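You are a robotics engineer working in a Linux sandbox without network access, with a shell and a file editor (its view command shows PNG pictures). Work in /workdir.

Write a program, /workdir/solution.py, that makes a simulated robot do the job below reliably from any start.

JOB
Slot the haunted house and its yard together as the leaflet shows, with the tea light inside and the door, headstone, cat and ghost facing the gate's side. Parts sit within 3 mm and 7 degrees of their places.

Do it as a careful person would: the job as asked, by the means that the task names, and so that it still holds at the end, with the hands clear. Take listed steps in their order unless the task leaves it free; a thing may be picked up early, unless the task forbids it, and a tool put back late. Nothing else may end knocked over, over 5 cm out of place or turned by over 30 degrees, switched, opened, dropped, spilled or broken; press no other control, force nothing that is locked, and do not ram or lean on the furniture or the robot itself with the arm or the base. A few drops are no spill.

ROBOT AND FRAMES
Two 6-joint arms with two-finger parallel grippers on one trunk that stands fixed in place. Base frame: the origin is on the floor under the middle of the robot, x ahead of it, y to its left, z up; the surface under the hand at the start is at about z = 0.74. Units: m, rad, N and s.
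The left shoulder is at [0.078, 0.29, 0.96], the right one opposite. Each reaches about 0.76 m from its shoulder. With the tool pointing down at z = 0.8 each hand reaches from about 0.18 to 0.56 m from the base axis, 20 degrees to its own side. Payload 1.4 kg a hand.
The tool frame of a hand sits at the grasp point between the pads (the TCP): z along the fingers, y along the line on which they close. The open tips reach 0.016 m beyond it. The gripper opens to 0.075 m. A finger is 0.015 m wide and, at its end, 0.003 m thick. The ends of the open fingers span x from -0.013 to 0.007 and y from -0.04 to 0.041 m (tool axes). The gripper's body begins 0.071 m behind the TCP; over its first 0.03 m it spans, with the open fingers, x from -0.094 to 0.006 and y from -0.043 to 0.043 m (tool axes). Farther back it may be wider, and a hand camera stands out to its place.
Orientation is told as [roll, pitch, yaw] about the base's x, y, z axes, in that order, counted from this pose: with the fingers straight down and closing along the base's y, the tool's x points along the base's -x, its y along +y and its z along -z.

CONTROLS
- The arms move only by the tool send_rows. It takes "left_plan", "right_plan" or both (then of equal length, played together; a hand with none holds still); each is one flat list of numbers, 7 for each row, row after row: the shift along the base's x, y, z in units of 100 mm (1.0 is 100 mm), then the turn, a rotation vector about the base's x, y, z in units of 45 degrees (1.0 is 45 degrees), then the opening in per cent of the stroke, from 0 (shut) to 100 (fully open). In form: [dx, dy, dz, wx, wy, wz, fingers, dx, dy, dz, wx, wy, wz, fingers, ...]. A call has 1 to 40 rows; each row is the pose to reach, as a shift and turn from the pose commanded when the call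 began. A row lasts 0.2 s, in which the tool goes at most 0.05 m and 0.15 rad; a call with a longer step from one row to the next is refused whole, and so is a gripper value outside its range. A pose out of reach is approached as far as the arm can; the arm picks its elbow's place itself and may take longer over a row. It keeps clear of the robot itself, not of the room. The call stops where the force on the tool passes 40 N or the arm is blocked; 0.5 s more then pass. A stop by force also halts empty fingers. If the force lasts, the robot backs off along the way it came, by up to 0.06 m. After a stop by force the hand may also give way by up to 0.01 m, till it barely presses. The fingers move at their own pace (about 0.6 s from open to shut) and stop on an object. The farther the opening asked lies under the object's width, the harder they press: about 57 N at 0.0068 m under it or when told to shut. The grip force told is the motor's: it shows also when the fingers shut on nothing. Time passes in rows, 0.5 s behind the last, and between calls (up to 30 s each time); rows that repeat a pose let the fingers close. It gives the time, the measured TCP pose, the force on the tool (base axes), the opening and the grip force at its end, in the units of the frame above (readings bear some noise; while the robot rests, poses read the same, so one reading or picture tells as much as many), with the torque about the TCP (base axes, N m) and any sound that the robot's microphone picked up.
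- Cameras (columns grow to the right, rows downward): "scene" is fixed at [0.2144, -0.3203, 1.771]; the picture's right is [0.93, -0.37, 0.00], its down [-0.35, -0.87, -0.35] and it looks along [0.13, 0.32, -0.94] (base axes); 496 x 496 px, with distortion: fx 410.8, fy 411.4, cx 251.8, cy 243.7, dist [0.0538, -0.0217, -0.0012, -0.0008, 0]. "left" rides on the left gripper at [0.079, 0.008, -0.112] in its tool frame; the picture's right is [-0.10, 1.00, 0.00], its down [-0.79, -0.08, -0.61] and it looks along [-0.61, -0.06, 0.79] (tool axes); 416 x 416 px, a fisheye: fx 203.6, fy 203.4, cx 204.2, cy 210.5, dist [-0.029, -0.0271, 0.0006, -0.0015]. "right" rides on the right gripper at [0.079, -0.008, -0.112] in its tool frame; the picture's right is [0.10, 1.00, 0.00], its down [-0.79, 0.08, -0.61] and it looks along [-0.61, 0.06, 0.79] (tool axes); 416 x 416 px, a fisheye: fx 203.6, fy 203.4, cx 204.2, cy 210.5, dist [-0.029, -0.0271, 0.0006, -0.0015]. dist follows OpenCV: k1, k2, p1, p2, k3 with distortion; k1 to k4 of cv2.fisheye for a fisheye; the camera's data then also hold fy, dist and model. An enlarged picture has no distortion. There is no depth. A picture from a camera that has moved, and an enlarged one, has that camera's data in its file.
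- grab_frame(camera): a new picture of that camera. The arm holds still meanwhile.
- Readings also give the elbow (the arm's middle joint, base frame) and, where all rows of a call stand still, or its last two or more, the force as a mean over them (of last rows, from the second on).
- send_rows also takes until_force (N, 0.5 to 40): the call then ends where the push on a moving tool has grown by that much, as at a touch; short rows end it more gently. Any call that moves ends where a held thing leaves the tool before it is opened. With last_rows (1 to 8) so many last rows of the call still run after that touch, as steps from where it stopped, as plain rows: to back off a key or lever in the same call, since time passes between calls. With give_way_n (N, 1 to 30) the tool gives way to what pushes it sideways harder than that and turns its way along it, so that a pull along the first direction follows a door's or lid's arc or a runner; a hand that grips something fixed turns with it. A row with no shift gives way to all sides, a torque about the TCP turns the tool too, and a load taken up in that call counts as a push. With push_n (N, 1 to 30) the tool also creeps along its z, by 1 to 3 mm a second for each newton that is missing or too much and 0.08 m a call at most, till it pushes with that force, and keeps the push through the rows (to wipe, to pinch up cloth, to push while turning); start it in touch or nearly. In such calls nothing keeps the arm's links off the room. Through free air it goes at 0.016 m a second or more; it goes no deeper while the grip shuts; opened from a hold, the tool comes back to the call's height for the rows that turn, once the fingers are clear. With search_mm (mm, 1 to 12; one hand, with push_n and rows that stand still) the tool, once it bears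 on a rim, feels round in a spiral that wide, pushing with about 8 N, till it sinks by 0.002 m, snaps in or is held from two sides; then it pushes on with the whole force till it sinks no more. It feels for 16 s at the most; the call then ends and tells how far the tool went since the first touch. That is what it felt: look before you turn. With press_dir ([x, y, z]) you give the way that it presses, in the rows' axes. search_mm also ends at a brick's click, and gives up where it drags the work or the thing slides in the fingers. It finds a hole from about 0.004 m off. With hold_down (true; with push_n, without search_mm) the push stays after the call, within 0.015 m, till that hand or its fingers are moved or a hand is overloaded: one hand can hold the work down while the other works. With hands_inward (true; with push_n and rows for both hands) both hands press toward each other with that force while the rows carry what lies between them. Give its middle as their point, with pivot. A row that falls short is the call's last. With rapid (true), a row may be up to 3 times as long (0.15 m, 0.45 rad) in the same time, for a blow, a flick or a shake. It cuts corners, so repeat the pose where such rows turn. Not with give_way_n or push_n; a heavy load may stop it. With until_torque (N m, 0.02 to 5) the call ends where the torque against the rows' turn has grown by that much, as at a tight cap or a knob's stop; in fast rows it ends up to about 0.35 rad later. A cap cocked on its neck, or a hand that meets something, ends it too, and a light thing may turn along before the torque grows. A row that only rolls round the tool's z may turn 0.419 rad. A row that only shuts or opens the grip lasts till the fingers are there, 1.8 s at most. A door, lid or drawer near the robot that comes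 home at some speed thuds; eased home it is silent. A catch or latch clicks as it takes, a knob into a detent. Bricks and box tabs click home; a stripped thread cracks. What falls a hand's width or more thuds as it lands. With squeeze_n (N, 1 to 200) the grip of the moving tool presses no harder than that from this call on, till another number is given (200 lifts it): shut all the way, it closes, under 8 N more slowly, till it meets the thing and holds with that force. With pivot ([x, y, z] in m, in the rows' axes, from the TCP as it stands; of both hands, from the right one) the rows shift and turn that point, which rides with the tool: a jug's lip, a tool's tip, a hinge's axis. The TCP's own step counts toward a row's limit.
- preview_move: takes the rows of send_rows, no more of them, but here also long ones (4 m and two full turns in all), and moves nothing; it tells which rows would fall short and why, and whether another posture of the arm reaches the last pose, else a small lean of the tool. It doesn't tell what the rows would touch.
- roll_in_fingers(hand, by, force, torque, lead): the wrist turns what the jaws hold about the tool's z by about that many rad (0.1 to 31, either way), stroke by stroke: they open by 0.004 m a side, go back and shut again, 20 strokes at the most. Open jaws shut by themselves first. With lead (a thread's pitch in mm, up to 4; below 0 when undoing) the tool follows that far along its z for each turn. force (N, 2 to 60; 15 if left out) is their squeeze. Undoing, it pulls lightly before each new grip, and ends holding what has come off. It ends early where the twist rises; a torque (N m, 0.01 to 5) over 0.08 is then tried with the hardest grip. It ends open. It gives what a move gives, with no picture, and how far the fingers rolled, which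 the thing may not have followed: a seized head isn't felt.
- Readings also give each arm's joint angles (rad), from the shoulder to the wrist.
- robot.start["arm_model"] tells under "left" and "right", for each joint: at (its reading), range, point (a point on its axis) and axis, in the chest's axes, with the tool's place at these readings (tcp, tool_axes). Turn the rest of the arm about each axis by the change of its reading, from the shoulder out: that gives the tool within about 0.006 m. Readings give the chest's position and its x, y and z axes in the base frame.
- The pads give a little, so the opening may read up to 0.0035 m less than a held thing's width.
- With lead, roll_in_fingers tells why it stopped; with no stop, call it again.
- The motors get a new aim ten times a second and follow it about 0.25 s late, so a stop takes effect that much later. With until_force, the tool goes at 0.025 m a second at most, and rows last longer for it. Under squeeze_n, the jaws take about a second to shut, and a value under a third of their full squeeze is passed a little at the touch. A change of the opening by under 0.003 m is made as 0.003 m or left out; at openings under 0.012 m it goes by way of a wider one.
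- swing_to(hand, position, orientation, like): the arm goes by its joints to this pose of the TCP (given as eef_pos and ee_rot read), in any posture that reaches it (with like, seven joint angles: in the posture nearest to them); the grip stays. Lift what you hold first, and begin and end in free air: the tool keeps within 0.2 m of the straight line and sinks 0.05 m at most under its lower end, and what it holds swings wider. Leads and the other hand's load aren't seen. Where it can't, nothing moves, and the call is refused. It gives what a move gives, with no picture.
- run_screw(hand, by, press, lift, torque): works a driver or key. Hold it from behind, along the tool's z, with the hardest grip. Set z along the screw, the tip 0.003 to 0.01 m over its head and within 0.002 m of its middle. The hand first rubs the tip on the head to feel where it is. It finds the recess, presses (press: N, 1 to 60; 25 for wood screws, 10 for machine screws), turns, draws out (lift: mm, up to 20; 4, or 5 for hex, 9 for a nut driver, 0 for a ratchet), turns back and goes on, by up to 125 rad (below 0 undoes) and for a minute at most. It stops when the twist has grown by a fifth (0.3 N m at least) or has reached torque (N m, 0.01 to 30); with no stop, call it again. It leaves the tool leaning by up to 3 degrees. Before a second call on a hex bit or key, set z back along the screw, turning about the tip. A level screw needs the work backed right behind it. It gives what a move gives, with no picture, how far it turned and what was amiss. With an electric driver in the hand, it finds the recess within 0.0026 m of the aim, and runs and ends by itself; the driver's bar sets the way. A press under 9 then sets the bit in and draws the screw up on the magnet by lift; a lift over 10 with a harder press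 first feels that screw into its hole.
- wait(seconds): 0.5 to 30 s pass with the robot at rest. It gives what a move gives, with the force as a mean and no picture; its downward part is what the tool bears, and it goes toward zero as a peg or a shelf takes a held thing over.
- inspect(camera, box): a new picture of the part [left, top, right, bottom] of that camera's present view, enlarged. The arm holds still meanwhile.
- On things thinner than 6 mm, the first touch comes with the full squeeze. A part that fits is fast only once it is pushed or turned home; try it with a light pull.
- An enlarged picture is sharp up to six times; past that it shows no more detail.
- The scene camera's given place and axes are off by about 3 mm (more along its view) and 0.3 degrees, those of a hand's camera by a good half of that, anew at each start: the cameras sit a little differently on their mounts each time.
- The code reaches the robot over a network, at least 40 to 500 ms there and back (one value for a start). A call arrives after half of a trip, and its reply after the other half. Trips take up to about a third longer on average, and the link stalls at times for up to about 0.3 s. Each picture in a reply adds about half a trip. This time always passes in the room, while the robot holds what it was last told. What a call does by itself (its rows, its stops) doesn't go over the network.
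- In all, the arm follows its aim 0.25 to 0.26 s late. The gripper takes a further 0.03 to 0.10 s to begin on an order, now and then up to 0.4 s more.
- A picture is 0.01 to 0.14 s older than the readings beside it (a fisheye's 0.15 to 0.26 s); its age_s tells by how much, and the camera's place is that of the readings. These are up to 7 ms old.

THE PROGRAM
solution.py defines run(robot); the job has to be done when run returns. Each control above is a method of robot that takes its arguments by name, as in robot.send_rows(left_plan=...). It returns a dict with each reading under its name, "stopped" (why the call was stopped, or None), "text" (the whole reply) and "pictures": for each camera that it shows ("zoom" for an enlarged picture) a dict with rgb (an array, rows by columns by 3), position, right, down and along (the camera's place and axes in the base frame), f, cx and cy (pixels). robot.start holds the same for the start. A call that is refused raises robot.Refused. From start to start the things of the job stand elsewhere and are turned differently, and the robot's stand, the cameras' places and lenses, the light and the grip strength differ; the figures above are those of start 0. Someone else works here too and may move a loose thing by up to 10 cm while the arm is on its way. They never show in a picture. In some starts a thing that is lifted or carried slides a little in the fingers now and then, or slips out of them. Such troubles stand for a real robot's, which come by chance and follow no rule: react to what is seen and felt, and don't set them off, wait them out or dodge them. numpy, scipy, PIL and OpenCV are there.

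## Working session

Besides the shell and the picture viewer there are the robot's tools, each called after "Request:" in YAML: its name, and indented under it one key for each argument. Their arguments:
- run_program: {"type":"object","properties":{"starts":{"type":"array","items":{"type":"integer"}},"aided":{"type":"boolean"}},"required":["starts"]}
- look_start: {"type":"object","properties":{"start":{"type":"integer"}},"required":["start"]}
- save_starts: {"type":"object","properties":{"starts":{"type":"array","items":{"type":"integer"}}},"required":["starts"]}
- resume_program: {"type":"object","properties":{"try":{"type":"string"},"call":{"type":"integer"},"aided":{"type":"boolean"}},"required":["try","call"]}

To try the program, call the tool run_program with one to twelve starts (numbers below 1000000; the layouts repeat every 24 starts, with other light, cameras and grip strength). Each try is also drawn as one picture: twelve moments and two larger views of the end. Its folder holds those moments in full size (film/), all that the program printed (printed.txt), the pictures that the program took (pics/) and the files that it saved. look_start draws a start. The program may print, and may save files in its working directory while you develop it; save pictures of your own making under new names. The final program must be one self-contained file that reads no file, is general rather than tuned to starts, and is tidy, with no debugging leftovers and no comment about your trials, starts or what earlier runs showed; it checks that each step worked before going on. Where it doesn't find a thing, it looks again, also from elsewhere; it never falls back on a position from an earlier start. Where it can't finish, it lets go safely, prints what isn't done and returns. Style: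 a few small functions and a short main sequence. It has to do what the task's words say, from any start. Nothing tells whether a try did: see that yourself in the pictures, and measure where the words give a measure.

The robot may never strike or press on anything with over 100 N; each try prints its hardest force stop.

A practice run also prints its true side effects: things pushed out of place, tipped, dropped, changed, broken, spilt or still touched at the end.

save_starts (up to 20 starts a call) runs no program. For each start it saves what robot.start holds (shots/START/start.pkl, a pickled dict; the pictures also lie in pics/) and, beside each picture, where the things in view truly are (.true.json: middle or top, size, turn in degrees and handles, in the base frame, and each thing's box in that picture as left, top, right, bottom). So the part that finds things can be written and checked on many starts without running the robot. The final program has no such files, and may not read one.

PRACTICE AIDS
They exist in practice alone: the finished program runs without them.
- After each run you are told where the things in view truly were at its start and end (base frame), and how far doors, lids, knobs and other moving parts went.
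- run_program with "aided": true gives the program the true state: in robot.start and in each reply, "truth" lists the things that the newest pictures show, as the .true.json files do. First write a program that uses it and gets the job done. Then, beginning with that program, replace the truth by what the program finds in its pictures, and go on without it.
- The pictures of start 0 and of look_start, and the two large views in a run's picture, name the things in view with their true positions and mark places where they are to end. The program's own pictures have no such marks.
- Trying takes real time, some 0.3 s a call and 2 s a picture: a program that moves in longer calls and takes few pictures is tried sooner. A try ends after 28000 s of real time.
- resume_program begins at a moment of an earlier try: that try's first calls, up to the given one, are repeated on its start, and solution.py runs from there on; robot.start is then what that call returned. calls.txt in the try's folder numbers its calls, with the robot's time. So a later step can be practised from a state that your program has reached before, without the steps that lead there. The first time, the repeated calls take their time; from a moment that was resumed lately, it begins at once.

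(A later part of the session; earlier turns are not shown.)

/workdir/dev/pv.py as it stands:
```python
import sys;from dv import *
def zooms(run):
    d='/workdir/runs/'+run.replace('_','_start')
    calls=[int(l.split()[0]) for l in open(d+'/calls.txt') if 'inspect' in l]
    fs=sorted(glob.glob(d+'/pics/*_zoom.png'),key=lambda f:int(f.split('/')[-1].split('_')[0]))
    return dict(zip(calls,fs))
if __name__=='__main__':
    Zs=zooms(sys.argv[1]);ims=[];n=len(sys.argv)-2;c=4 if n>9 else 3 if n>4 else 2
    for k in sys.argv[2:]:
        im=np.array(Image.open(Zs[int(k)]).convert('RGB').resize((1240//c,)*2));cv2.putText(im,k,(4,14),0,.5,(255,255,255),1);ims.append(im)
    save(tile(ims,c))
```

View /workdir/dev/b.png

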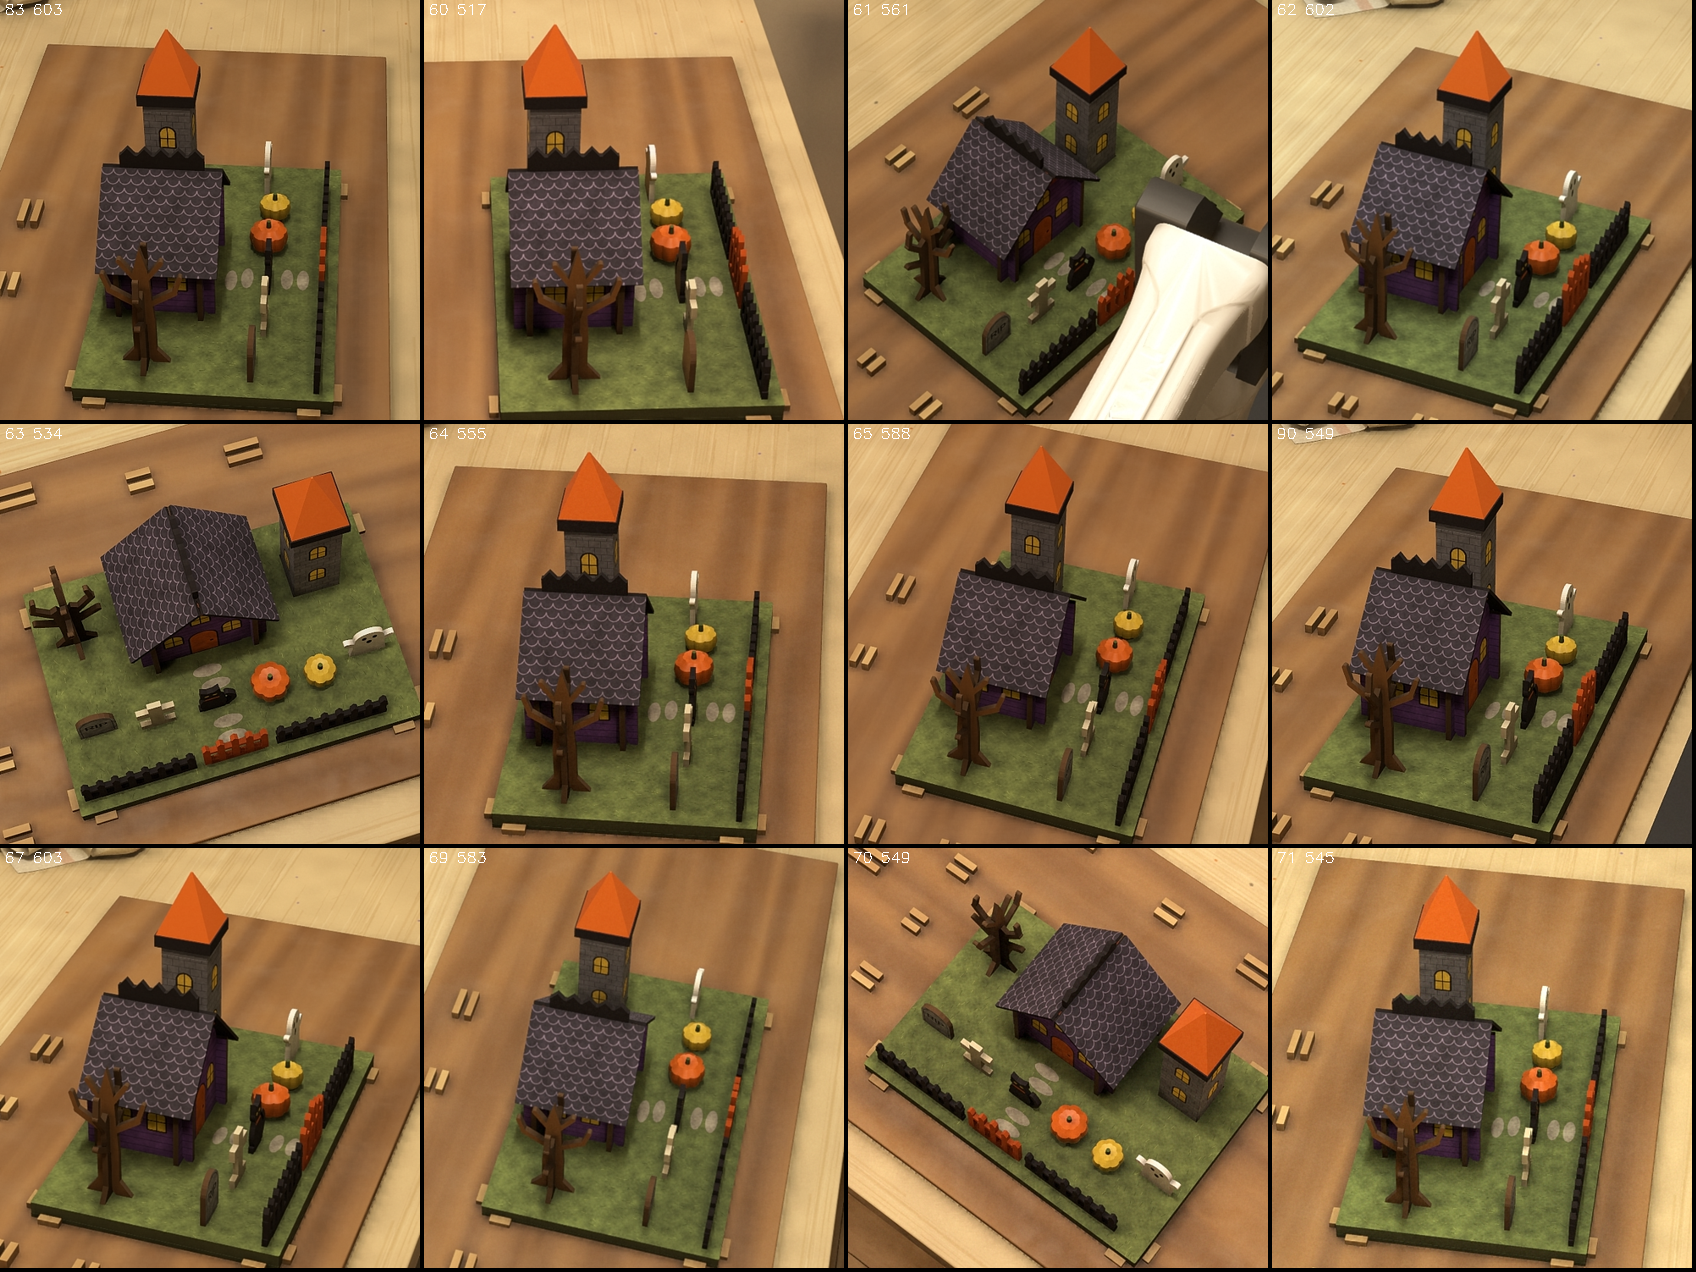

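```bash
cd /workdir/dev; ks=$(awk '$4=="inspect"{print $1}' /workdir/runs/029_start61/calls.txt | tail -16 | tr '\n' ' '); timeout 60 python3 pv.py 029_61 $ks
```

```text
(no output)
```

View /workdir/dev/a.png

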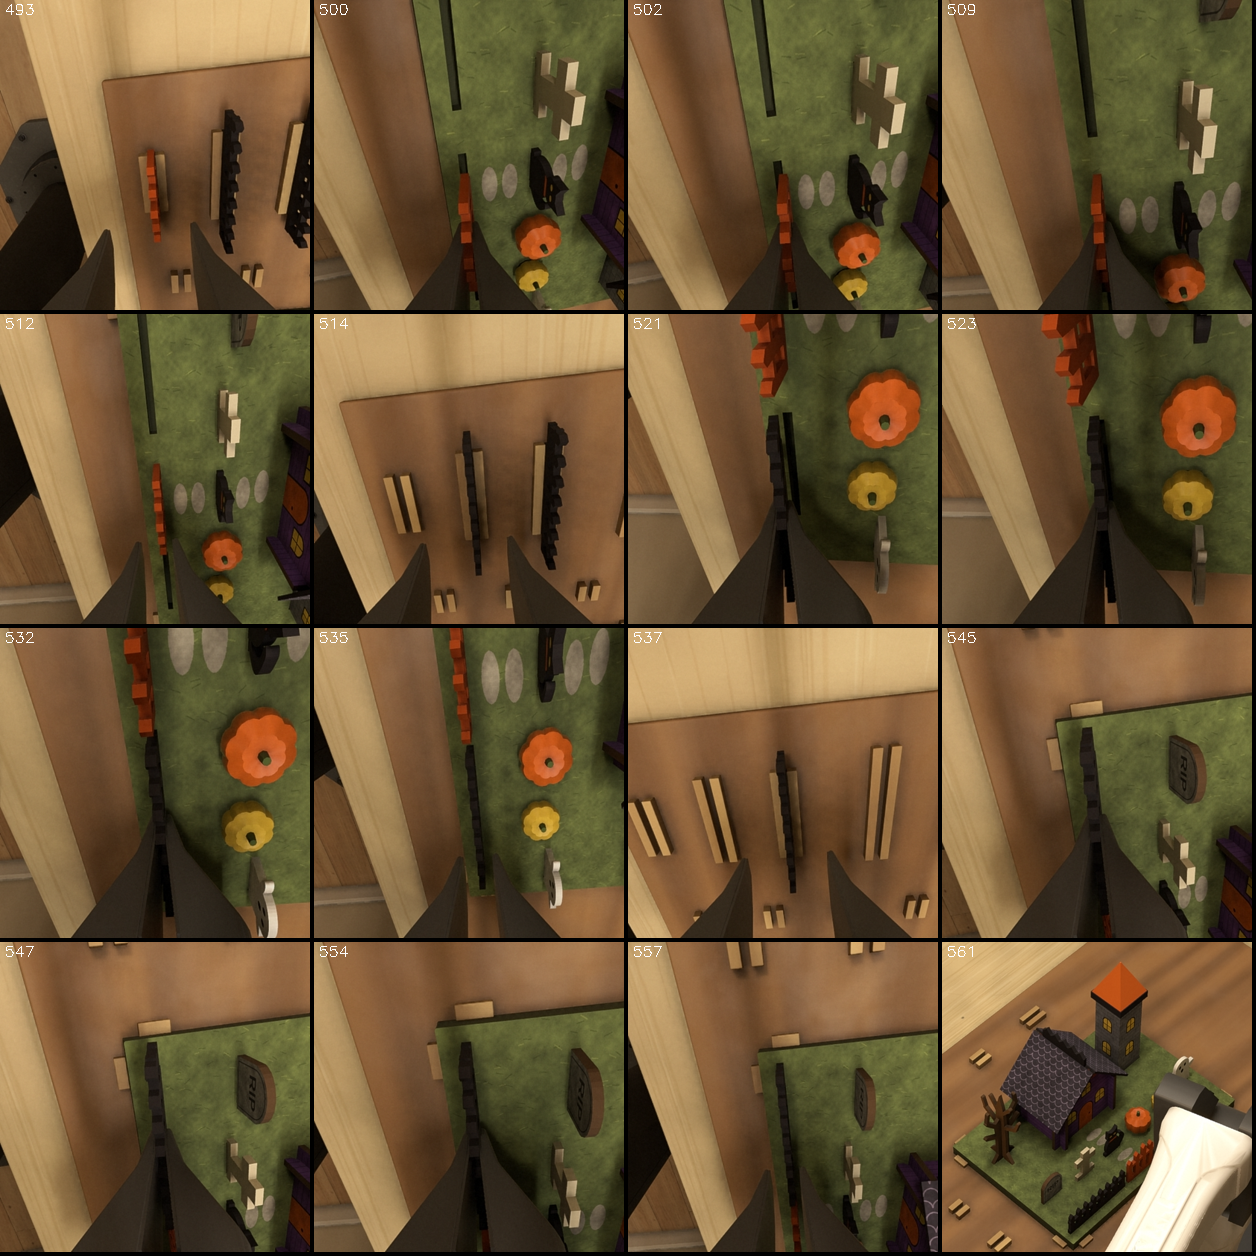

